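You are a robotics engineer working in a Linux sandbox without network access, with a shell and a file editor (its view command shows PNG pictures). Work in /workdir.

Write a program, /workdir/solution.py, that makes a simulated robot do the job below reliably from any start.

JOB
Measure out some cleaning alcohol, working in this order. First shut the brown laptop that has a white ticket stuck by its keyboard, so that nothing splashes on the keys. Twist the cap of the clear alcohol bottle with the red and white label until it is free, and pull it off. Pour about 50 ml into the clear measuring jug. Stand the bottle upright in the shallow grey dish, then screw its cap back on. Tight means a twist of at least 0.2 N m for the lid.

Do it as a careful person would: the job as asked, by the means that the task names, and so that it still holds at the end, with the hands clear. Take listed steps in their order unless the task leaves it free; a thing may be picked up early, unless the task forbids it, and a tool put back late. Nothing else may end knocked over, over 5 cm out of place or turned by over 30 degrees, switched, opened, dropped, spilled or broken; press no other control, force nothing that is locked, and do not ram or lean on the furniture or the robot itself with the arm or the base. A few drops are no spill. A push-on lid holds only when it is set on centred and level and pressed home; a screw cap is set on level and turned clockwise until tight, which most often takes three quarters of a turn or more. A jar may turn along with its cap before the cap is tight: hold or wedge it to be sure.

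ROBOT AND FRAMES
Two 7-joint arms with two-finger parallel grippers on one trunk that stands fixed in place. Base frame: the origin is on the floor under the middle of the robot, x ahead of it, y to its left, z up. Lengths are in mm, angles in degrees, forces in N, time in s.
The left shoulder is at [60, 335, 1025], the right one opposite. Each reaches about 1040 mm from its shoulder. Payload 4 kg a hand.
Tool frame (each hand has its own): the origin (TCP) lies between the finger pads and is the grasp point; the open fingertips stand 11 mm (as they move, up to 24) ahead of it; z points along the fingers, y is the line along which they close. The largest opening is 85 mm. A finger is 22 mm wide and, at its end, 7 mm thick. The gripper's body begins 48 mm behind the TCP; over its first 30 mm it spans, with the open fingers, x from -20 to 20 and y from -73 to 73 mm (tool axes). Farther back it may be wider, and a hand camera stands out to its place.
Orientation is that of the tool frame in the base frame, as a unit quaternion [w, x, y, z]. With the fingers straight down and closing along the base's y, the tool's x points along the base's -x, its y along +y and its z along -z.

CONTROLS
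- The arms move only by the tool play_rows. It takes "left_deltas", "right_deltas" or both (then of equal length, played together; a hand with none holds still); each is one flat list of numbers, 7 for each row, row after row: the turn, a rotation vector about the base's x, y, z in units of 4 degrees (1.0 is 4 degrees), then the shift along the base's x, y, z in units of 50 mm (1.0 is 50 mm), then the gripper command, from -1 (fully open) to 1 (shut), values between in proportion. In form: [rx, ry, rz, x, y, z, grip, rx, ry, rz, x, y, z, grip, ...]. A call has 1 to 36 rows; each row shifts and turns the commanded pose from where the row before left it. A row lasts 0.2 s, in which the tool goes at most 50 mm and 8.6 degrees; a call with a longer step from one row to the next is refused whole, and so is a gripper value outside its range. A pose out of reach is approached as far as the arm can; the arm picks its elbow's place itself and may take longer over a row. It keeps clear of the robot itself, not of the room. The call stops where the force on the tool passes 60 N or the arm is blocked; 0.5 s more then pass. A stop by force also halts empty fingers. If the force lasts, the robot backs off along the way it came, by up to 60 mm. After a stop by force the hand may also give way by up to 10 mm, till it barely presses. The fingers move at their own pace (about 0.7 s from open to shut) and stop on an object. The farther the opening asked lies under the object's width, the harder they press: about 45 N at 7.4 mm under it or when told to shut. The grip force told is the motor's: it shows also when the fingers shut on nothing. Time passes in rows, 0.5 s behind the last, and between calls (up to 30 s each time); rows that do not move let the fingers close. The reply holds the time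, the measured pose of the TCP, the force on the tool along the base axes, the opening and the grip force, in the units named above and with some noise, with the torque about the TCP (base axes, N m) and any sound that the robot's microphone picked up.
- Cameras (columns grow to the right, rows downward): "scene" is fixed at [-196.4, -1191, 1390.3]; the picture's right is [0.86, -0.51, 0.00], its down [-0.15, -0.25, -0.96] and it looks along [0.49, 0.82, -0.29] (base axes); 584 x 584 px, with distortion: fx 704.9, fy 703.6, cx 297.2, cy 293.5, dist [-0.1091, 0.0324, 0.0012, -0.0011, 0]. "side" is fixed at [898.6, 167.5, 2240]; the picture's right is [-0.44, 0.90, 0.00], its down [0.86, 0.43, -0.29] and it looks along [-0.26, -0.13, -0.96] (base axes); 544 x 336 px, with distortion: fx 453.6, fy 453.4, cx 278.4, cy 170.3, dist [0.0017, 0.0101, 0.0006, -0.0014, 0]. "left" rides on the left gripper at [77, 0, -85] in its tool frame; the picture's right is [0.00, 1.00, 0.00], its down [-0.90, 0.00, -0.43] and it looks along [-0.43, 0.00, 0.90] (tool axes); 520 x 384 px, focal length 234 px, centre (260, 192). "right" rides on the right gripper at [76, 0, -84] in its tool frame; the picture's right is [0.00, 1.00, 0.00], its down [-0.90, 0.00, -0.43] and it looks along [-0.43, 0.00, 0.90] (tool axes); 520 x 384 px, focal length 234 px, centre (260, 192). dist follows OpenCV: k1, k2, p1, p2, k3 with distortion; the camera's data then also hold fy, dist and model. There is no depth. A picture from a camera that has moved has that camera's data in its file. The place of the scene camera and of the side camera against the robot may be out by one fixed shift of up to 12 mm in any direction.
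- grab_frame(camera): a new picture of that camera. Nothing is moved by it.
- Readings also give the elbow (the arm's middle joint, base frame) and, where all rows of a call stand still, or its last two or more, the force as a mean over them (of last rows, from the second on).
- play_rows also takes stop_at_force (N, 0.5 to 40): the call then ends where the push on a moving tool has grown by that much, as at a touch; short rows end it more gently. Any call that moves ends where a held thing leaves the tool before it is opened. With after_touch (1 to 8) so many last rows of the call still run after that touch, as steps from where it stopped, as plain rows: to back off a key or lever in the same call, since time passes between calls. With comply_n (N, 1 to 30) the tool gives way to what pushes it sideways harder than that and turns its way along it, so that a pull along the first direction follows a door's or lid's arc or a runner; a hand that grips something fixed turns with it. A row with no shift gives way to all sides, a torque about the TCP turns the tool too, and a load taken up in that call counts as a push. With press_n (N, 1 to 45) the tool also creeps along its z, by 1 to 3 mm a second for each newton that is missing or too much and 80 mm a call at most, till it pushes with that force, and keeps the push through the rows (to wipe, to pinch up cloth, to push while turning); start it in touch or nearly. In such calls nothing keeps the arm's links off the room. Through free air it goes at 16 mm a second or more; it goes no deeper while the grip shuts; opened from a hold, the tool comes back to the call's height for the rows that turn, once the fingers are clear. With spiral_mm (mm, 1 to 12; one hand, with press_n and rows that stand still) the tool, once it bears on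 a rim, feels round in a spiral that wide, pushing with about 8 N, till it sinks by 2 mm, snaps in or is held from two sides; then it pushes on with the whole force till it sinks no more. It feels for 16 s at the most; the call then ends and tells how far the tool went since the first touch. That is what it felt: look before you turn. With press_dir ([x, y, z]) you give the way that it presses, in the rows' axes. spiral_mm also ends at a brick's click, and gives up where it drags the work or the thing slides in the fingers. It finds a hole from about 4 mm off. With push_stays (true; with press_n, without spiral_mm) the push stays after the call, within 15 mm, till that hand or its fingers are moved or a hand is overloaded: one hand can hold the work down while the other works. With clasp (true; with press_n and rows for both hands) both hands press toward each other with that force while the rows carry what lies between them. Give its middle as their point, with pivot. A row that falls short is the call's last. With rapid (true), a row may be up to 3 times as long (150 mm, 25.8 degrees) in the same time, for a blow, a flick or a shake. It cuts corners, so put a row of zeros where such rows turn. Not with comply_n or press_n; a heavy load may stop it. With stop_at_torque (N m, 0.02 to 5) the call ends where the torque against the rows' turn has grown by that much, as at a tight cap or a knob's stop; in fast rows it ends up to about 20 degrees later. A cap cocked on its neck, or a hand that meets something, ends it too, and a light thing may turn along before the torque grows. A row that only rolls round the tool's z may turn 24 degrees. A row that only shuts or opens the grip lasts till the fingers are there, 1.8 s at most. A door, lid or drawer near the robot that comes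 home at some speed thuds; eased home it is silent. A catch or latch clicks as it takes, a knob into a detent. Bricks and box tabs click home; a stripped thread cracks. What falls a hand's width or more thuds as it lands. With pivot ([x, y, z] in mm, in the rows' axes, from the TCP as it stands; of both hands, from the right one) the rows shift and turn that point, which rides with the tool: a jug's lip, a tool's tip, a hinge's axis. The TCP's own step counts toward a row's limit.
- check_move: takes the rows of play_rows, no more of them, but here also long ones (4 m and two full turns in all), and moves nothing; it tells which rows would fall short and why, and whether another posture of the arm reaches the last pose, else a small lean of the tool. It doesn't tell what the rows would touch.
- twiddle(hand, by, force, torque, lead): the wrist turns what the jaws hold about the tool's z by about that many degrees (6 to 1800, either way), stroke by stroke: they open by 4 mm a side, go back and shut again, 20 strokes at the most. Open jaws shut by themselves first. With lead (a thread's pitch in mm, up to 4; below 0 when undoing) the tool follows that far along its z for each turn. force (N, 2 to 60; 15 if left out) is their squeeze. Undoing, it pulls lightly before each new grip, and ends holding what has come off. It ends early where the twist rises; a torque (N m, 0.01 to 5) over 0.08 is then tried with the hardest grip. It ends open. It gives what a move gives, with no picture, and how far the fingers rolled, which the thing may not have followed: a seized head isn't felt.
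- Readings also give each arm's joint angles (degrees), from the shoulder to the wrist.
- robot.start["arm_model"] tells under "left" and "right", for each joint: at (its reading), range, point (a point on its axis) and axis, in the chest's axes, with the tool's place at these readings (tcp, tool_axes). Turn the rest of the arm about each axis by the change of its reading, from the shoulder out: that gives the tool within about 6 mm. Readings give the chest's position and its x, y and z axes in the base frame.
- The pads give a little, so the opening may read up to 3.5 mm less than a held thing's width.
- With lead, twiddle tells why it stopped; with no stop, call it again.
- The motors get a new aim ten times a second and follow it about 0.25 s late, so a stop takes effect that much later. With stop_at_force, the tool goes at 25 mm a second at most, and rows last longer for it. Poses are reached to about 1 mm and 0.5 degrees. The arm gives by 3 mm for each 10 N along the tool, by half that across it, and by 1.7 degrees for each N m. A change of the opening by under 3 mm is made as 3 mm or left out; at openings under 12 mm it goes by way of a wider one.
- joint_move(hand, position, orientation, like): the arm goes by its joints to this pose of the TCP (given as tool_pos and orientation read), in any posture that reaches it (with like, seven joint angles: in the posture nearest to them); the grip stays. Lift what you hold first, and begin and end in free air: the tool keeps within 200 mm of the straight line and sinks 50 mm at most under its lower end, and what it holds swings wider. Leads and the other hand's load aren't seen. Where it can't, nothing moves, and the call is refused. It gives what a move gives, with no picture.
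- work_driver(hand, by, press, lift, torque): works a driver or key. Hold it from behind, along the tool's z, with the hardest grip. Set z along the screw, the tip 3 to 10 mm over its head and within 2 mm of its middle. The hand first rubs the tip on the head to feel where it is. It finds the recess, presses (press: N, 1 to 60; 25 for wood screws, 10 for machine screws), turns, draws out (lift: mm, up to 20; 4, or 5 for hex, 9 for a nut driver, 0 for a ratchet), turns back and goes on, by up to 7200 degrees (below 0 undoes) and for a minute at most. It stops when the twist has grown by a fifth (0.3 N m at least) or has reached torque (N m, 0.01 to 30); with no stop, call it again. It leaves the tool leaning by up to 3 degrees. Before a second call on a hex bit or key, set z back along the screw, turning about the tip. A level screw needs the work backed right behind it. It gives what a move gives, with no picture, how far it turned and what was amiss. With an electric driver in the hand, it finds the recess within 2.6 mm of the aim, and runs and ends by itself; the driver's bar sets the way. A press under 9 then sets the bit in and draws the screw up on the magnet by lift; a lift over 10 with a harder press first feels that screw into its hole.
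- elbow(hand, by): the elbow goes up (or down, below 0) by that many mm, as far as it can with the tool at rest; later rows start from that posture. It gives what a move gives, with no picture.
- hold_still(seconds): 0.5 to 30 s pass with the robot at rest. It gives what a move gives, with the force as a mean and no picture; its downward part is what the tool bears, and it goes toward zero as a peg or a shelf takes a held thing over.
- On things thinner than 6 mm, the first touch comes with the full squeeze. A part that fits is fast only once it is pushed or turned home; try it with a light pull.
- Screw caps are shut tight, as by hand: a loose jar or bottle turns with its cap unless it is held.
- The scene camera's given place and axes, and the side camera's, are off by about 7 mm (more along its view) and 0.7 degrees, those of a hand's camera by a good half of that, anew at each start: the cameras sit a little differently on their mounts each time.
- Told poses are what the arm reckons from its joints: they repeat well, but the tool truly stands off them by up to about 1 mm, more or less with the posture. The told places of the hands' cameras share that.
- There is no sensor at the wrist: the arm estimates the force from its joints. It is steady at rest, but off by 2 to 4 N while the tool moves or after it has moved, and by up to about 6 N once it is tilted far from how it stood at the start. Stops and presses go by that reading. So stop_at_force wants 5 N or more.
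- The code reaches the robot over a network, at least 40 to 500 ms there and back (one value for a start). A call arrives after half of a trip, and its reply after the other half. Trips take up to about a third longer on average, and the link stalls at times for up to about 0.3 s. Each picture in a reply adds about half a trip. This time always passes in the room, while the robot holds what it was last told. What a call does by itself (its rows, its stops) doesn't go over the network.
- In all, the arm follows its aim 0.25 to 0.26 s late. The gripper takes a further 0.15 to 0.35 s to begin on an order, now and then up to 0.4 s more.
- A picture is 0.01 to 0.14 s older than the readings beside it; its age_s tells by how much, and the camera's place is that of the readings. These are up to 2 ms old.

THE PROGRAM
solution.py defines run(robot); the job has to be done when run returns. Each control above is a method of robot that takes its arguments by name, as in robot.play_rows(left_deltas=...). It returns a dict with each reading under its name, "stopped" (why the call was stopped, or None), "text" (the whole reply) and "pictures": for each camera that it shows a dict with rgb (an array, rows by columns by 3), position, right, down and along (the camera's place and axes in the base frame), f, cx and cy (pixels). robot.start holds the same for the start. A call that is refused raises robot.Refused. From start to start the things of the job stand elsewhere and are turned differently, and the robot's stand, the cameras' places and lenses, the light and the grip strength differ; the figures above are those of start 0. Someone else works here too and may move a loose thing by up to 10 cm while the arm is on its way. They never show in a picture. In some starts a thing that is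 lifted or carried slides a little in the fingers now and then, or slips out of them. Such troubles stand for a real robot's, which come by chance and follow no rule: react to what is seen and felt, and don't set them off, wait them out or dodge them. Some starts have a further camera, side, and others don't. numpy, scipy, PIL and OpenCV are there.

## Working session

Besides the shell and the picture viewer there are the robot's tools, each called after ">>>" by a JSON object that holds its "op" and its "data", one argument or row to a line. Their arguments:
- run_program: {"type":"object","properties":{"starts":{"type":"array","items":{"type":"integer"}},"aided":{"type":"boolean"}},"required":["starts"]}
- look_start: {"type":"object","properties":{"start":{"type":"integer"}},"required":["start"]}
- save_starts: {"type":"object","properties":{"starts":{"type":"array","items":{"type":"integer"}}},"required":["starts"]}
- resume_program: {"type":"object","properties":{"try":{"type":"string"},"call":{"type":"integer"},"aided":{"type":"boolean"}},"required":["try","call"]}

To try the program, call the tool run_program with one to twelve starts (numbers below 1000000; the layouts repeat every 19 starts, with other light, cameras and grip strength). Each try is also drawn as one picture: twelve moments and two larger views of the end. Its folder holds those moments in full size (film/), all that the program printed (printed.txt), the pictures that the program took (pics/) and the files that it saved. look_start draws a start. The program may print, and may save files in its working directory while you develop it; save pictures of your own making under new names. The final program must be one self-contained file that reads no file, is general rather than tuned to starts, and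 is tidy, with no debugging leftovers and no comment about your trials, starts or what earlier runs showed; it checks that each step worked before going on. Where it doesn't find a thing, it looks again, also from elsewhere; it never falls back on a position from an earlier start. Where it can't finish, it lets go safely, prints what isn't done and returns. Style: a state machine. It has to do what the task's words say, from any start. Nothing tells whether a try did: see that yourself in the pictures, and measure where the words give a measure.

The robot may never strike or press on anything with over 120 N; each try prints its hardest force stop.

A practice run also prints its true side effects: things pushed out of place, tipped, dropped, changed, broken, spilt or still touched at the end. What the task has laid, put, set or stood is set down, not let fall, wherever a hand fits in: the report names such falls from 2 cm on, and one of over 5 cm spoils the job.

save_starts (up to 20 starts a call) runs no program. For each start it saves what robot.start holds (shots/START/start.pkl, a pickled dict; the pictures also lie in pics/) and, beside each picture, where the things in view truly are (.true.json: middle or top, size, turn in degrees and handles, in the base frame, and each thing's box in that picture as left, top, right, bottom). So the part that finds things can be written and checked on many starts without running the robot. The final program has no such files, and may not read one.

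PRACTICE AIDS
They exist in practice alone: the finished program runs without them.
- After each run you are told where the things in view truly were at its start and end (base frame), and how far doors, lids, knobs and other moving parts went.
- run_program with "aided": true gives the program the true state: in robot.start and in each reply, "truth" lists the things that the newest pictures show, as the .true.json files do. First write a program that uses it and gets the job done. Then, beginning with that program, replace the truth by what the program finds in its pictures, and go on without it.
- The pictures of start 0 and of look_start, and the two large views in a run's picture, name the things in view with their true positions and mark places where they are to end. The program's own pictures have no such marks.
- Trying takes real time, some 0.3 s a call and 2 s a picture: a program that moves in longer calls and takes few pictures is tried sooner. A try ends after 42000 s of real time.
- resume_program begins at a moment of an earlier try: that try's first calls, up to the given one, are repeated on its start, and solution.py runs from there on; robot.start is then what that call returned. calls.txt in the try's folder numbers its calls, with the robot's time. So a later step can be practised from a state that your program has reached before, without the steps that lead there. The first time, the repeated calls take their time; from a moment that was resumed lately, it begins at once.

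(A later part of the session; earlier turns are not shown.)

```bash
cd /workdir; cat src/a_*.py src/b_*.py
```

```text
import collections
import contextlib

import cv2
import numpy as np
from scipy.optimize import least_squares
from scipy.spatial.transform import Rotation

UP = np.array([0.0, 0.0, 1.0])
HANDS = ("left", "right")


# ---------------------------------------------------------------- geometry

def unit(v):
    v = np.asarray(v, float)
    return v / np.linalg.norm(v, axis=-1, keepdims=True)


def apart(a, b):
    """The level distance between two places."""
    return float(np.linalg.norm((a - b)[:2]))


def turn(axis, degrees):
    x, y, z = unit(axis)
    k = np.array([[0, -z, y], [z, 0, -x], [-y, x, 0]])
    a = np.radians(degrees)
    return np.eye(3) + np.sin(a) * k + (1 - np.cos(a)) * k @ k


def rotvec(matrix):
    return Rotation.from_matrix(matrix).as_rotvec(degrees=True)


def from_rotvec(vector):
    return Rotation.from_rotvec(vector, degrees=True).as_matrix()


def heading(azimuth):
    a = np.radians(azimuth)
    return np.stack([np.cos(a), np.sin(a), 0 * a], -1)


def azimuth_of(v):
    return float(np.degrees(np.arctan2(v[1], v[0])))


def tool_axes(azimuth, pitch):
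    """Tool frame with the fingers along azimuth, pitch below level, and the camera on top."""
    c, s = np.cos(np.radians(pitch)), np.sin(np.radians(pitch))
    z = heading(azimuth) * c - UP * s
    x = heading(azimuth) * s + UP * c
    return np.column_stack([x, np.cross(z, x), z])


def pose_in(reply, hand):
    w, x, y, z = reply[hand + "_orientation"]
    return np.array(reply[hand + "_tool_pos"], float), Rotation.from_quat([x, y, z, w]).as_matrix()


def box(xs, ys, zs):
    return np.array([[x, y, z] for x in xs for y in ys for z in zs], float)


def line(a, b, n):
    """Points inside the segment a-b, each with its direction."""
    a, b = np.asarray(a, float), np.asarray(b, float)
    return a + np.outer((np.arange(n) + 0.5) / n, b - a), np.tile(unit(b - a), (n, 1))


def fingertip(opening):
    """How far the fingertips stand ahead of the TCP."""
    return float(np.interp(opening, [0, 30, 45, 60, 75, 85], [24, 22.8, 21, 18.3, 14.5, 11]))


# ---------------------------------------------------------------- pictures

def told_mount(picture, tool):
    """Place and axes of a hand's camera in its tool frame, as the robot tells them."""
    u, _, vt = np.linalg.svd(np.array([picture["right"], picture["down"], picture["along"]]))
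    return (np.array(picture["position"]) - tool[0]) @ tool[1], u @ vt @ tool[1]


def turned_mount(mount, spin):
    """The mount turned about the open pads, which keeps them where they are in the picture."""
    pads, q = np.array([10.0, 0, -10]), from_rotvec(spin)
    return pads + q @ (mount[0] - pads), mount[1] @ q.T


class View:
    """A hand camera's picture, placed by the tool's pose and the camera's mount."""

    def __init__(self, picture, tool, opening, mount):
        self.tool, self.opening = tool, opening
        self.mount_at(mount)
        self.f, self.centre = picture["f"], np.array([picture["cx"], picture["cy"]]) - 0.5
        self.rgb = cv2.GaussianBlur(picture["rgb"].astype(np.float32), (0, 0), 0.7)
        r, g, b = self.rgb.transpose(2, 0, 1)
        light, red, full = (r + g + b) / 3, r - (g + b) / 2, r + (g + b) / 2 + 24
        self.redness = red / full
        self.layers = {"light": light / (cv2.GaussianBlur(light, (0, 0), 6) + 12),
                       "red": red / cv2.GaussianBlur(full, (0, 0), 6)}
        self.free = np.ones(self.rgb.shape[:2], np.float32)
        self.hide(box((-20, 24), (-42, 42), (-52, -70)) @ tool[1].T + tool[0])
        for side in (1, -1):
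            self.hide_finger(tool, opening, side)
        self.free = cv2.erode(self.free, np.ones((7, 7), np.uint8), borderValue=0)

    def mount_at(self, mount):
        self.eye, self.axes = self.tool[0] + self.tool[1] @ mount[0], mount[1] @ self.tool[1].T
        return self

    def hide_finger(self, tool, opening, side):
        gap, tip = opening / 2, fingertip(opening)
        pad = box((-12, 12), (gap - 1, gap + 9), (tip + 1, tip - 38))
        back = box((-12, 12), (gap + 8, gap + 15), (tip - 14, tip - 38))
        link = np.vstack([box((-20, 20), (gap - 2, gap + 30), (tip - 38,)), box((-20, 20), (8, 75), (-60,))])
        for part in (pad, back, link):
            self.hide(part * [1, side, 1] @ tool[1].T + tool[0])

    def project(self, points):
        c = (np.asarray(points, float) - self.eye) @ self.axes.T
        return c[..., :2] / np.maximum(c[..., 2:], 1.0) * self.f + self.centre

    def ray(self, uv):
        uv = (np.asarray(uv, float) - self.centre) / self.f
        return unit(np.concatenate([uv, np.ones_like(uv[..., :1])], -1) @ self.axes)

    def on_level(self, uv, z):
        d = self.ray(uv)
        return self.eye + d * ((z - self.eye[2]) / d[..., 2:])

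    @staticmethod
    def sample(image, uv):
        flat = np.clip(uv, -9, 9999).astype(np.float32).reshape(-1, uv.shape[-2], 2)
        values = cv2.remap(image, flat, None, cv2.INTER_LINEAR, borderMode=cv2.BORDER_REPLICATE)
        return values.reshape(uv.shape[:-1] + image.shape[2:]).astype(float)

    def sees(self, points):
        return self.sample(self.free, self.project(points)) > 0.5

    def hide(self, points):
        """Leaves out the part of the picture that a body with these corners covers."""
        if np.all((points - self.eye) @ self.axes[2] > 10):
            cv2.fillConvexPoly(self.free, cv2.convexHull(np.round(self.project(points)).astype(np.int32)), 0)

    def normals(self, points, tangents):
        """Image places of a curve's points, and unit vectors to the curve's right hand."""
        uv = self.project(points)
        t = self.project(points + 0.1 * tangents) - uv
        t /= np.linalg.norm(t, axis=-1, keepdims=True) + 1e-9
        return uv, np.stack([-t[..., 1], t[..., 0]], -1)

    def response(self, layer, kind, uv, normal):
        """How much of an edge is at uv: a rise or fall along the normal, either, or a thin line."""
        image = self.layers[layer]
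        if kind == "line":
            a, b = (self.sample(image, uv + k * normal) for k in (2.2, -2.2))
            return self.sample(image, uv) - np.maximum(a, b)
        step = self.sample(image, uv + normal) - self.sample(image, uv - normal)
        return {"rise": step, "fall": -step, "step": np.abs(step)}[kind]


class Edge:
    """A curve of a thing's model and what it looks like in one view."""

    def __init__(self, view, curve, layer, kind, least=0.04, masked=True):
        self.view, (self.points, self.tangents) = view, curve
        self.layer, self.kind, self.least, self.masked = layer, kind, least, masked

    def visible(self):
        if self.masked:
            return self.view.sees(self.points)
        uv = self.view.project(self.points)
        return np.all((uv > 2) & (uv < np.array(self.view.free.shape[::-1]) - 3), -1)

    def strength(self):
        uv, normal = self.view.normals(self.points, self.tangents)
        r = self.view.response(self.layer, self.kind, uv, normal)
        return np.clip(r / (3 * self.least), -0.3, 1) * self.visible()

    def match(self, reach):
        """The strongest such edge within reach pixels of each point: its place, normal, and if found."""
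        uv, normal = self.view.normals(self.points, self.tangents)
        offsets = np.arange(-reach - 0.5, reach + 0.6, 0.5)
        r = self.view.response(self.layer, self.kind, uv[:, None] + offsets[:, None] * normal[:, None],
                               normal[:, None])
        peak = (r[:, 1:-1] >= r[:, :-2]) & (r[:, 1:-1] > r[:, 2:])
        merit = np.where(peak, r[:, 1:-1] * (1 - 0.4 * (offsets[1:-1] / reach) ** 2), 0)
        rows, k = np.arange(len(uv)), merit.argmax(1) + 1
        before, top, after = r[rows, k - 1], r[rows, k], r[rows, k + 1]
        shift = offsets[k] + 0.25 * np.clip((after - before) / (2 * top - before - after + 1e-9), -1, 1)
        return uv + shift[:, None] * normal, normal, (merit.max(1) > self.least) & self.visible()


def edge_score(edges):
    return sum(e.strength().sum() for e in edges) / sum(len(e.points) for e in edges)


def fit_edges(model, guess, spread, reaches=(6, 4, 2.5, 2)):
    """Moves a model's parameters till its edges lie on the pictures'.

    Returns them, and for each edge the share of its visible points that found their match.
    """
    guess, spread = np.array(guess, float), np.array(spread, float)
    params = guess.copy()
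    for reach in reaches:
        matches = [e.match(reach) for e in model(params)]

        def misses(p):
            return [((e.view.project(e.points) - uv) * n).sum(1)[ok]
                    for e, (uv, n, ok) in zip(model(p), matches)]

        def cost(p):
            miss = np.concatenate(misses(p)) / max(0.6, reach / 4)
            return np.append(np.sign(miss) * np.sqrt(np.log1p(miss ** 2)), (p - guess) / spread)

        params = least_squares(cost, params, x_scale=spread, max_nfev=12).x
    shares = [np.sum(np.abs(m) < 0.6 * reach) / max(e.visible().sum(), 3) for e, m in zip(model(params), misses(params))]
    return params, np.array(shares)


PAD_STRIP = dict(x=10.5, inner=44.0, outer=49.45, front=7.8, back=-26.5)


def mount_error(views):
    """The shift of a hand's camera (tool axes), from the light strips on the open fingers' pads."""
    s = PAD_STRIP

    def model(shift):
        edges = []
        for view in views:
            for side in (1, -1):
                ends = [(s["inner"], s["front"]), (s["inner"], s["back"]), (s["outer"], s["back"]),
                        (s["outer"], s["front"] - 18), (s["outer"], s["front"])]
                p = [view.tool[1] @ (np.array([s["x"], side * y, z]) - shift) + view.tool[0] for y, z in ends]
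                inward = "fall" if side > 0 else "rise"
                edges += [Edge(view, line(p[0], p[1], 14), "light", inward, 0.1, False),
                          Edge(view, line(p[1], p[2], 6), "light", inward, 0.06, False),
                          Edge(view, line(p[2], p[3], 8), "light", inward, 0.1, False),
                          Edge(view, line(p[4], p[0], 5), "light", "step", 0.06, False)]
        return edges

    edges = model(np.zeros(3))
    steps = np.arange(-12, 12.1, 0.8)
    shifts = box(steps, steps, steps)
    score = np.zeros(len(shifts))
    for e in edges:
        points = e.points[None] - (shifts @ e.view.tool[1].T)[:, None]
        score += Edge(e.view, (points, e.tangents), e.layer, e.kind, e.least, False).strength().sum(1)
    shift, shares = fit_edges(model, shifts[score.argmax()], (2, 2, 2), (2.5, 2))
    return shift if shares.mean() > 0.5 else None
```

```bash
cd /workdir; cat src/c_*.py src/d_*.py
```

```text
# ---------------------------------------------------------------- laptop, dish and jug

JUG = dict(height=145.0, radius=60.0, spout=72.0, handle=102.0)
LAPTOP = dict(hinge=26.0, lid=270.0, depth=277.0, half=192.0, shut=32.0)
DISH = dict(half=(65.0, 45.0), rim=12.0)


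def joined(curves):
    return np.vstack([c[0] for c in curves]), np.vstack([c[1] for c in curves])


def sides(xs, ys, z, spacing):
    """The four sides of a level rectangle, counter-clockwise."""
    corners = box(xs, ys, (z,))[[0, 2, 3, 1, 0]]
    return [line(a + 3 * unit(b - a), b - 3 * unit(b - a), max(3, int(np.linalg.norm(b - a) / spacing)))
            for a, b in zip(corners, corners[1:])]


def jug_rim():
    angles = np.linspace(20, 340, 55)
    rim = heading(angles) * (59 + 12 * np.exp(-((angles - 180) / 23) ** 2))[:, None] + (JUG["height"] - 1) * UP
    return (rim[1:] + rim[:-1]) / 2, unit(np.diff(rim, axis=0))


# Level edges in each thing's own frame, with heights over the desk, and how they look.
# The laptop's origin lies under its hinge, with x away from its user; its edges are the ticket's
# and the keyboard's. The jug's x points to its handle.
SHAPES = {
    "laptop": [(joined(sides((-250, -211), (-163, -100), 20, 5)), "light", "fall", 0.04),
               (joined(sides((-168, -44), (-172, 172), 20, 18)), "light", "rise", 0.06)],
    "dish": [(side, "light", "fall", 0.07) for side in sides((-65, 65), (-45, 45), 11, 8)],
    "jug": [(jug_rim(), "light", "line", 0.02)],
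}
TURNS = {"laptop": np.arange(-45, 46, 2.5), "dish": np.arange(0, 180, 5), "jug": np.arange(0, 360, 12)}
LEAST_MATCH = {"laptop": 0.5, "dish": 0.33, "jug": 0.55}


class Placed:
    """Where a thing stands: its origin on the desk and its turn."""

    def __init__(self, x, y, z, yaw):
        self.origin, self.yaw, self.axes = np.array([x, y, z], float), float(yaw), turn(UP, yaw)

    def point(self, own):
        return np.asarray(own, float) @ self.axes.T + self.origin

    def own(self, points):
        return (points - self.origin) @ self.axes


def shape_edges(name, placed, views):
    return [Edge(view, (placed.point(points), tangents @ placed.axes.T), *looks)
            for (points, tangents), *looks in SHAPES[name] for view in views]


def likely_places(name, views, around, span, count=4, cell=3.0):
    """The places and turns on the desk at which the pictures hold most of a thing's edges."""
    n = int(span / cell)
    rim = int(max(np.linalg.norm(part[0][0][:, :2], axis=1).max() for part in SHAPES[name]) / cell) + 2
    steps = np.arange(-n - rim, n + rim + 1) * cell
    grid = box(steps, steps, (0,)).reshape(len(steps), len(steps), 3) + around
    score, evidence = np.zeros((len(TURNS[name]), 2 * n + 1, 2 * n + 1), np.float32), {}
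    for (points, tangents), *looks in SHAPES[name]:
        level = grid + points[0, 2] * UP
        weight = np.maximum(sum(view.sees(level) * 1.0 for view in views), 1) ** -0.7
        for plane, yaw in zip(score, TURNS[name]):
            cells = np.round(points @ turn(UP, yaw).T / cell).astype(int) + rim
            for (i, j, _), tangent in zip(cells, tangents):
                way = round((azimuth_of(tangent) + yaw) / 22.5) % 16 * 22.5
                if (way, *looks) not in evidence:
                    total = sum(Edge(view, (level, heading(way)), *looks).strength() for view in views)
                    evidence[(way, *looks)] = (total * weight).astype(np.float32)
                plane += evidence[(way, *looks)][i:i + 2 * n + 1, j:j + 2 * n + 1]
    best, found = score.max(0), []
    for _ in range(count):
        i, j = np.unravel_index(best.argmax(), best.shape)
        found.append((*grid[i + rim, j + rim, :2], TURNS[name][score[:, i, j].argmax()]))
        best[max(i - 6, 0):i + 7, max(j - 6, 0):j + 7] = -np.inf
    return found


def find_shape(name, views, around, span):
    """Finds the laptop, the dish or the jug within span of a place on the desk, or gives None."""
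    def model(p):
        return shape_edges(name, Placed(p[0], p[1], around[2], p[2]), views)

    for guess in likely_places(name, views, around, span):
        (x, y, yaw), shares = fit_edges(model, guess, (6, 6, 8), (5, 3.5, 3))
        seen = np.array([e.visible().mean() for e in model((x, y, yaw))]).reshape(-1, len(views))
        if np.min((shares.reshape(seen.shape) * seen).sum(1) / np.maximum(seen.sum(1), 0.8)) > LEAST_MATCH[name]:
            return Placed(x, y, around[2], yaw)
    return None


def still_there(name, placed, before, now):
    """Whether a thing's edges, as far as they are not hidden, lie where an earlier picture from there shows them."""
    for old, new in zip(shape_edges(name, placed, [before]), shape_edges(name, placed, [now])):
        (was, normal, found), (lies, _, again) = old.match(2.5), new.match(2.5)
        same = again & (np.abs(((lies - was) * normal).sum(1)) < 1.2)
        compared = found & new.visible()
        if compared.sum() >= 4 and same[compared].mean() < 0.45:
            return False
    return True


def cluttered(view, points, plain):
    """Which points do not look like bare desk, whose colour is that of most of the plain points."""
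    uv = view.project(points)
    rough = np.ptp([view.sample(view.layers["light"], uv + step) for step in ((0, 0), (2, 0), (0, 2))], axis=0) > 0.07
    colour = np.log((view.sample(view.rgb, uv) + 10) / np.median(view.sample(view.rgb, view.project(plain)) + 10, 0))
    odd = (np.abs(colour.mean(-1)) > 0.5) | (np.abs(colour[..., 0] - colour[..., 2]) > 0.2)
    return rough | odd | ~view.sees(points)


def disc(inner, outer):
    return np.vstack([r * heading(np.arange(0, 360, 15)) for r in np.arange(inner, outer, 4)])


def bare_spots(views, around):
    """Places near one on the desk, each with the share of its surroundings that does not look like bare desk."""
    spots = around + box(range(-300, 301, 20), range(-300, 301, 20), (0,))
    plain = spots[np.linalg.norm(spots - around, axis=1) < 160]
    return list(zip(spots, np.min([cluttered(view, spots[:, None] + disc(3, 56), plain).mean(1) for view in views], 0)))


def lid_angle(views, laptop):
    """How far the lid stands open, from the edges of its dark outline."""
    def score(angle):
        out = np.array([-np.cos(np.radians(angle)), 0, np.sin(np.radians(angle))])
        corners = [laptop.point(r * out + [0, side * LAPTOP["half"], LAPTOP["hinge"]])
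                   for r, side in ((40, -1), (LAPTOP["lid"], -1), (LAPTOP["lid"], 1), (40, 1))]
        total = 0
        for view in views:
            facing = np.cross(corners[1] - corners[0], corners[2] - corners[1]) @ (view.eye - corners[0]) > 0
            curve = joined([line(a, b, 20) for a, b in zip(corners, corners[1:])])
            total += Edge(view, curve, "light", "rise" if facing else "fall", 0.06).strength().sum()
            inside = np.vstack([line(a, b, 8)[0] for a, b in zip(line(corners[0], corners[1], 8)[0],
                                                                 line(corners[3], corners[2], 8)[0])])
            light = view.sample(view.rgb.mean(2), view.project(inside))
            total -= np.sum((light > np.median(view.rgb)) * view.sees(inside))
        return total

    angles = np.arange(0, 125.0)
    return float(angles[np.convolve([score(a) for a in angles], np.ones(3), "same").argmax()])


# ---------------------------------------------------------------- bottle and cap

# Heights over the bottle's foot.
BOTTLE = dict(radius=32.4, inner=31.0, band=34.3, white=60.2, label=101.6, ring=150.0, ring_top=151.7, mouth=168.0)
CAP = dict(radius=15.0, seat=155.0, height=16.0, middle=8.0)
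RING_RADIUS, GRIP_HEIGHT = 14.85, 80.0
LOWEST_LEVEL = BOTTLE["band"] + 3.5  # the liquid does not show below this


class Round:
    """A round thing: the middle of its underside, and its axis."""

    def __init__(self, foot, axis=UP):
        self.foot, self.axis = np.asarray(foot, float), unit(axis)

    def at(self, height):
        return self.foot + height * self.axis

    def lean(self):
        return float(np.degrees(np.arccos(np.clip(self.axis[2], -1, 1))))

    def lowest(self):
        """The height of a cap's lowest point."""
        return self.corners(CAP["radius"], 0, CAP["height"])[:, 2].min()

    def in_tool(self, tool):
        return Round((self.foot - tool[0]) @ tool[1], self.axis @ tool[1])

    def carried_by(self, tool):
        return Round(tool[0] + tool[1] @ self.foot, tool[1] @ self.axis)

    def flipped(self):
        return Round(self.at(CAP["height"]), -self.axis)

    def changed(self, shift, spin=(0, 0, 0)):
        """Shifted, and turned about the height at which it is gripped."""
        axis = from_rotvec(np.array(spin, float)) @ self.axis
        return Round(self.at(GRIP_HEIGHT) + shift - GRIP_HEIGHT * axis, axis)

    def facing(self, view, radius):
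        """The way to the camera and across it, and half the angle of the wall that the camera sees."""
        out = view.eye - self.foot
        out = out - (out @ self.axis) * self.axis + [1e-6, 0, 0]
        half = np.degrees(np.arccos(min(radius / np.linalg.norm(out), 1)))
        return unit(out), np.cross(self.axis, unit(out)), half

    def hoop(self, view, height, radius, first, last, n):
        """Part of a circle round the axis; the angles count from the side that faces the camera."""
        near, across, _ = self.facing(view, radius)
        a = np.radians(first + (np.arange(n) + 0.5) / n * (last - first))[:, None]
        return self.at(height) + radius * (np.cos(a) * near + np.sin(a) * across), np.cos(a) * across - np.sin(a) * near

    def flanks(self, view, low, high, radius, n):
        near, across, half = self.facing(view, radius)
        left, right = (radius * (np.cos(a) * near + np.sin(a) * across) for a in np.radians([-half, half]))
        return joined([line(self.at(low) + right, self.at(high) + right, n),
                       line(self.at(high) + left, self.at(low) + left, n)])

    def corners(self, radius, low, high):
        across = unit(np.cross(self.axis, [0.6, 0.8, 0.01]))
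        return np.array([self.at(h) + radius * turn(self.axis, a) @ across
                         for a in range(0, 360, 30) for h in (low, high)])


def cap_edges(cap, view):
    """The red outline of the cap, all but its lower edge."""
    half = cap.facing(view, CAP["radius"])[2]
    edges = [Edge(view, cap.hoop(view, CAP["height"], CAP["radius"], half, 360 - half, 20), "red", "fall")]
    return edges + [Edge(view, cap.flanks(view, 1, CAP["height"] - 1, CAP["radius"], 4), "red", "fall")]


def ring_edges(bottle, view):
    """The outline of the red ring under the cap, on the bare neck."""
    half = bottle.facing(view, CAP["radius"])[2]
    return [Edge(view, bottle.hoop(view, BOTTLE["ring"], RING_RADIUS, -half - 4, half + 4, 20), "red", "fall"),
            Edge(view, bottle.hoop(view, BOTTLE["ring_top"], RING_RADIUS, half + 8, 352 - half, 20), "red", "fall")]


def label_edges(bottle, view):
    r = BOTTLE["radius"]
    half = 0.85 * bottle.facing(view, r)[2]
    return [Edge(view, bottle.hoop(view, BOTTLE["band"], r, -half, half, 12), "red", "fall"),
            Edge(view, bottle.hoop(view, BOTTLE["white"], r, -half, half, 12), "red", "rise"),
            Edge(view, bottle.flanks(view, BOTTLE["band"] + 2, BOTTLE["white"] - 2, r, 4), "red", "fall"),
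            Edge(view, bottle.hoop(view, BOTTLE["label"], r, -half, half, 12), "light", "step"),
            Edge(view, bottle.hoop(view, BOTTLE["label"], r, 85, 275, 24), "light", "step")]


def bottle_edges(bottle, view, capped):
    neck = ring_edges(bottle, view)
    if capped:
        neck = neck[:1] + cap_edges(Round(bottle.at(CAP["seat"]), bottle.axis), view)
    return neck + label_edges(bottle, view)


def red_spots(view):
    """The middles of the picture's red patches."""
    count, _, stats, middles = cv2.connectedComponentsWithStats(((view.redness > 0.2) * view.free).astype(np.uint8))
    return [middles[k] for k in range(1, count) if stats[k, cv2.CC_STAT_AREA] >= 12]


def matched(edges, shares, least=60):
    """The share of the edges' visible length in the picture that was found."""
    lengths = np.array([np.linalg.norm(np.diff(e.view.project(e.points), axis=0), axis=1).clip(0, 2).mean()
                        * e.visible().sum() for e in edges])
    return float(shares @ lengths / max(lengths.sum(), least))


def find_bottle(views, desks, capped):
    """Finds the bottle standing at one of these heights, or gives None."""
    top = CAP["seat"] + CAP["height"] / 2 if capped else BOTTLE["ring"]
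    band, guesses = (BOTTLE["band"] + BOTTLE["white"]) / 2, []
    for view in views:
        for spot in red_spots(view):
            ray = view.ray(spot)
            for height, behind in ((top, 0), (band, 0.8 * BOTTLE["radius"])):
                guesses += [view.on_level(spot, z + height) - height * UP + behind * unit(ray * [1, 1, 0])
                            for z in desks if ray[2] < -0.15 and z + height < view.eye[2] - 30]

    def model(foot):
        return [e for view in views for e in bottle_edges(Round(foot), view, capped)]

    def colour(foot):
        total = 0
        for view in views:
            bottle = Round(foot)
            red = np.vstack([bottle.hoop(view, top, 12, 0, 360, 6)[0], bottle.hoop(view, 50, 30, -50, 50, 6)[0]])
            plain = np.vstack([bottle.hoop(view, top, 30, 60, 300, 6)[0], bottle.hoop(view, 88, 30, -50, 50, 6)[0]])
            for points, sign in ((red, 1), (plain, -1)):
                total += sign * np.sum((view.sample(view.redness, view.project(points)) > 0.2) * view.sees(points))
        return total

    best, best_match = None, 0.55
    for guess in sorted(guesses, key=colour, reverse=True)[:3]:
        pixels = max(view.f / np.linalg.norm(guess - view.eye) for view in views)
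        foot, shares = fit_edges(model, guess, (10, 10, 10 if len(desks) > 1 else 1),
                                 np.geomspace(max(8, 16 * pixels), 2.5, 5))
        if matched(model(foot), shares) > best_match:
            best, best_match = Round(foot), matched(model(foot), shares)
    return best


def fit_standing(views, guess, capped, rise):
    """The upright bottle near a guess, whose height may be off by rise, or None."""
    def model(p):
        return [e for view in views for e in bottle_edges(guess.changed(p), view, capped)]

    pixels = views[-1].f / np.linalg.norm(guess.at(GRIP_HEIGHT) - views[-1].eye)
    shift, shares = fit_edges(model, np.zeros(3), (4, 4, rise), np.geomspace(max(5 * pixels, 5), 2.5, 5))
    return guess.changed(shift) if matched(model(shift), shares) > 0.5 else None


def fit_with_mount(views, guess, capped, mount):
    """The upright bottle and the camera's true mount, from pictures taken on the way to the bottle."""
    def mounted(p):
        place, axes = turned_mount(mount, p[3:6])
        return place + p[6:], axes

    def model(p):
        return [e for view in views for e in bottle_edges(guess.changed(p[:3]), view.mount_at(mounted(p)), capped)]

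    p, shares = fit_edges(model, np.zeros(9), (3, 3, 3, 0.4, 0.4, 0.4, 0.3, 0.3, 0.3), (7, 4, 2.5, 2))
    return (guess.changed(p[:3]), mounted(p)) if matched(model(p), shares) > 0.5 else (None, mount)


def fit_mount(view, bottle, mount):
    """The camera's true mount, from the ring of an open bottle whose place is known."""
    def model(p):
        return ring_edges(bottle.changed(p[3:]), view.mount_at(turned_mount(mount, p[:3])))

    p, shares = fit_edges(model, np.zeros(6), (0.4, 0.4, 0.4, 0.7, 0.7, 0.7), (5, 3, 2))
    return turned_mount(mount, p[:3]) if matched(model(p), shares) > 0.7 else mount


def fit_held(view, guess, capped):
    """The bottle in the camera's own hand, where it may have slid and turned between the pads, or None."""
    tcp, across = view.tool[0], view.tool[1][:, 1]

    def edges(bottle):
        ring, label = ring_edges(bottle, view), label_edges(bottle, view)
        return ring[:1 if capped else 2] + [label[1], *label[3:]]

    def fitted(start):
        p, shares = fit_edges(lambda p: edges(start.changed(p[:3], p[3] * across)), np.zeros(4), (2, 2, 2, 1.5),
                              (7, 5, 3, 2.5))
        bottle = start.changed(p[:3], p[3] * across)
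        return bottle, matched(edges(bottle), shares) * (shares[0] > 0.6)

    def ring_colour(bottle):
        ring = bottle.hoop(view, BOTTLE["ring"] + 1, RING_RADIUS - 0.5, 0, 360, 36)[0]
        return np.mean(view.sample(view.redness, view.project(ring)).clip(0, 0.3))

    fits = [fitted(guess)]
    if fits[0][1] < 0.8:
        axes = [turn(across, lean) @ guess.axis for lean in np.arange(-18, 18.1, 1.5)]
        for out in (-6, -2, 2, 6):
            fits.append(fitted(max((Round(tcp + out * np.cross(across, axis) - grip * axis, axis)
                                    for axis in axes for grip in np.arange(70, 135, 1.5)), key=ring_colour)))
    bottle, match = max(fits, key=lambda fit: fit[1])
    return bottle if match > 0.5 else None


def cap_height(view, bottle):
    """The height of the cap's lower edge over the bottle's foot, or None if no cap is on the neck."""
    def step(height):
        uv, normal = view.normals(*bottle.hoop(view, height, CAP["radius"], -45, 45, 24))
        red = [view.sample(view.redness, view.project(bottle.hoop(view, height + up, CAP["radius"], -45, 45, 24)[0]))
               for up in (1.5, 4, 6.5)]
        return np.mean(view.response("red", "fall", uv, normal).clip(0) * (np.min(red, 0) > 0.2))

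    height = max(np.arange(BOTTLE["ring_top"] + 1.5, BOTTLE["mouth"] + 1, 0.1), key=step)
    return float(height) if step(height) > 0.03 else None


def liquid_level(view, bottle):
    """The height at which the liquid covers the far inside of the label, or None if that cannot be seen."""
    heights = np.arange(BOTTLE["label"] - 4, BOTTLE["band"] - 6, -0.25)
    hoops = np.array([Round(bottle.at(h)).hoop(view, 0, BOTTLE["inner"], 152, 208, 29)[0] for h in heights])
    rgb = view.sample(view.rgb, view.project(hoops))
    green = np.median(rgb / np.median(rgb[:30], (0, 1)) @ [-0.5, 1, -0.5], 1)
    green = np.where(heights > BOTTLE["white"] + 8, green.clip(0), green)
    steps = np.convolve(green, np.r_[np.ones(12), 0, -np.ones(12)] / 12, "valid")
    level = np.average(heights[12:-12], weights=(steps - 0.8 * steps.max()).clip(1e-9))
    return float(level) if steps.max() > 0.015 and level > LOWEST_LEVEL else None


def fit_cap(views, guess, forward, spread, reach=8):
    """The cap near a guess and how well it matches. It may be off forward, across and along its axis,
    and tipped forward, by about the four numbers of spread."""
    across = unit(np.cross(guess.axis, forward))
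    axes = np.array([np.cross(across, guess.axis), across, guess.axis])

    def posed(p):
        axis = turn(across, p[3]) @ guess.axis
        return Round(guess.at(CAP["middle"]) + p[:3] @ axes - CAP["middle"] * axis, axis)

    def outline(cap, view):
        if (view.eye - guess.at(CAP["middle"])) @ guess.axis < -CAP["height"]:
            cap = cap.flipped()
        half = cap.facing(view, CAP["radius"])[2]
        lower = Edge(view, cap.hoop(view, 0, CAP["radius"], -half, half, 16), "red", "fall")
        return (cap_edges(cap, view) + [lower])[:1 if guess.facing(view, CAP["radius"])[2] < 45 else 3]

    def model(p):
        return [e for view in views for e in outline(posed(p), view)]

    p, shares = fit_edges(model, np.zeros(4), spread, np.geomspace(reach, 2.5, 4))
    return posed(p), matched(model(p), shares, 30)


def settled(cap, desk):
    """The cap as it comes to lie on the desk when it is let go."""
    if abs(cap.axis[2]) > 0.7:
        axis, up = np.sign(cap.axis[2]) * UP, CAP["middle"]
    else:
        axis, up = unit(cap.axis * [1, 1, 0]), CAP["radius"]
    return Round(np.append(cap.at(CAP["middle"])[:2], desk + up) - CAP["middle"] * axis, axis)


def cap_overlap(view, cap):
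    """The share of the cap's outline, and of the red round it, that both have in common."""
    hull = cv2.convexHull(np.round(view.project(cap.corners(CAP["radius"], 0, CAP["height"])) * 16).astype(np.int32))
    inside = cv2.fillConvexPoly(np.zeros(view.free.shape, np.uint8), hull, 1, shift=4)
    red = (view.redness > 0.2) * cv2.dilate(inside, np.ones((15, 15), np.uint8))
    return np.sum((inside & red) * view.free) / max(np.sum((inside | red) * view.free), 0.5 * inside.sum(), 1)


def right_way_round(view, cap):
    """The cap, flipped if the end that the camera sees does not agree with it: the open end is dark inside."""
    towards = unit(view.eye - cap.at(CAP["middle"])) @ cap.axis
    inner, rim = (np.median([view.sample(view.rgb[..., 0], view.project(
        cap.hoop(view, CAP["height"] * (towards > 0), r, 0, 360, 24)[0])) for r in radii]) for radii in ((3, 6, 9), (12, 13)))
    return cap.flipped() if abs(towards) > 0.4 and (inner < 0.9 * rim) == (towards > 0) else cap


def find_cap(view, desk, laptop, last):
    """Finds the cap lying any way up on the desk or on the shut laptop, or gives None.
    Where its ends cannot be told apart, they are taken to lie as they did last."""
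    guesses = []
    for spot in red_spots(view):
        x, y, _ = laptop.own(view.on_level(spot, desk + LAPTOP["shut"] + CAP["middle"]))
        z = desk + LAPTOP["shut"] * (-LAPTOP["depth"] < x < 0 and abs(y) < LAPTOP["half"])
        for axis, up in [(UP, CAP["middle"])] + [(heading(a), CAP["radius"]) for a in range(0, 180, 20)]:
            guesses += [Round(view.on_level(spot, z + up) - CAP["middle"] * axis, axis)] * int(view.ray(spot)[2] < -0.3)
    best, best_overlap = None, 0.65
    for guess in sorted(guesses, key=lambda cap: -cap_overlap(view, cap))[:6]:
        if guess.axis[2]:
            cap, match = fit_cap([view], guess, heading(0), (5, 5, 0.5, 0.01), 6)
        else:
            cap, match = fit_cap([view], guess, np.cross(guess.axis, UP), (5, 0.5, 5, 15), 6)
        if match > 0.6 and cap_overlap(view, cap) > best_overlap:
            best, best_overlap = cap, cap_overlap(view, cap)
    return best and right_way_round(view, best if best.axis @ last.axis >= 0 else best.flipped())


def fit_neck(view, guess):
    """The open bottle seen from above near a guess, by the ring on its neck, or None."""
    def model(p):
        return ring_edges(guess.changed(p), view)

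    p, shares = fit_edges(model, np.zeros(3), (4, 4, 0.5), (8, 4, 2.5))
    return guess.changed(p) if matched(model(p), shares) > 0.5 else None


def hide_bottle(view, bottle):
    view.hide(bottle.corners(BOTTLE["radius"] + 4, 0, BOTTLE["label"]))
    view.hide(bottle.corners(CAP["radius"] + 4, BOTTLE["label"], CAP["seat"] + CAP["height"]))
```

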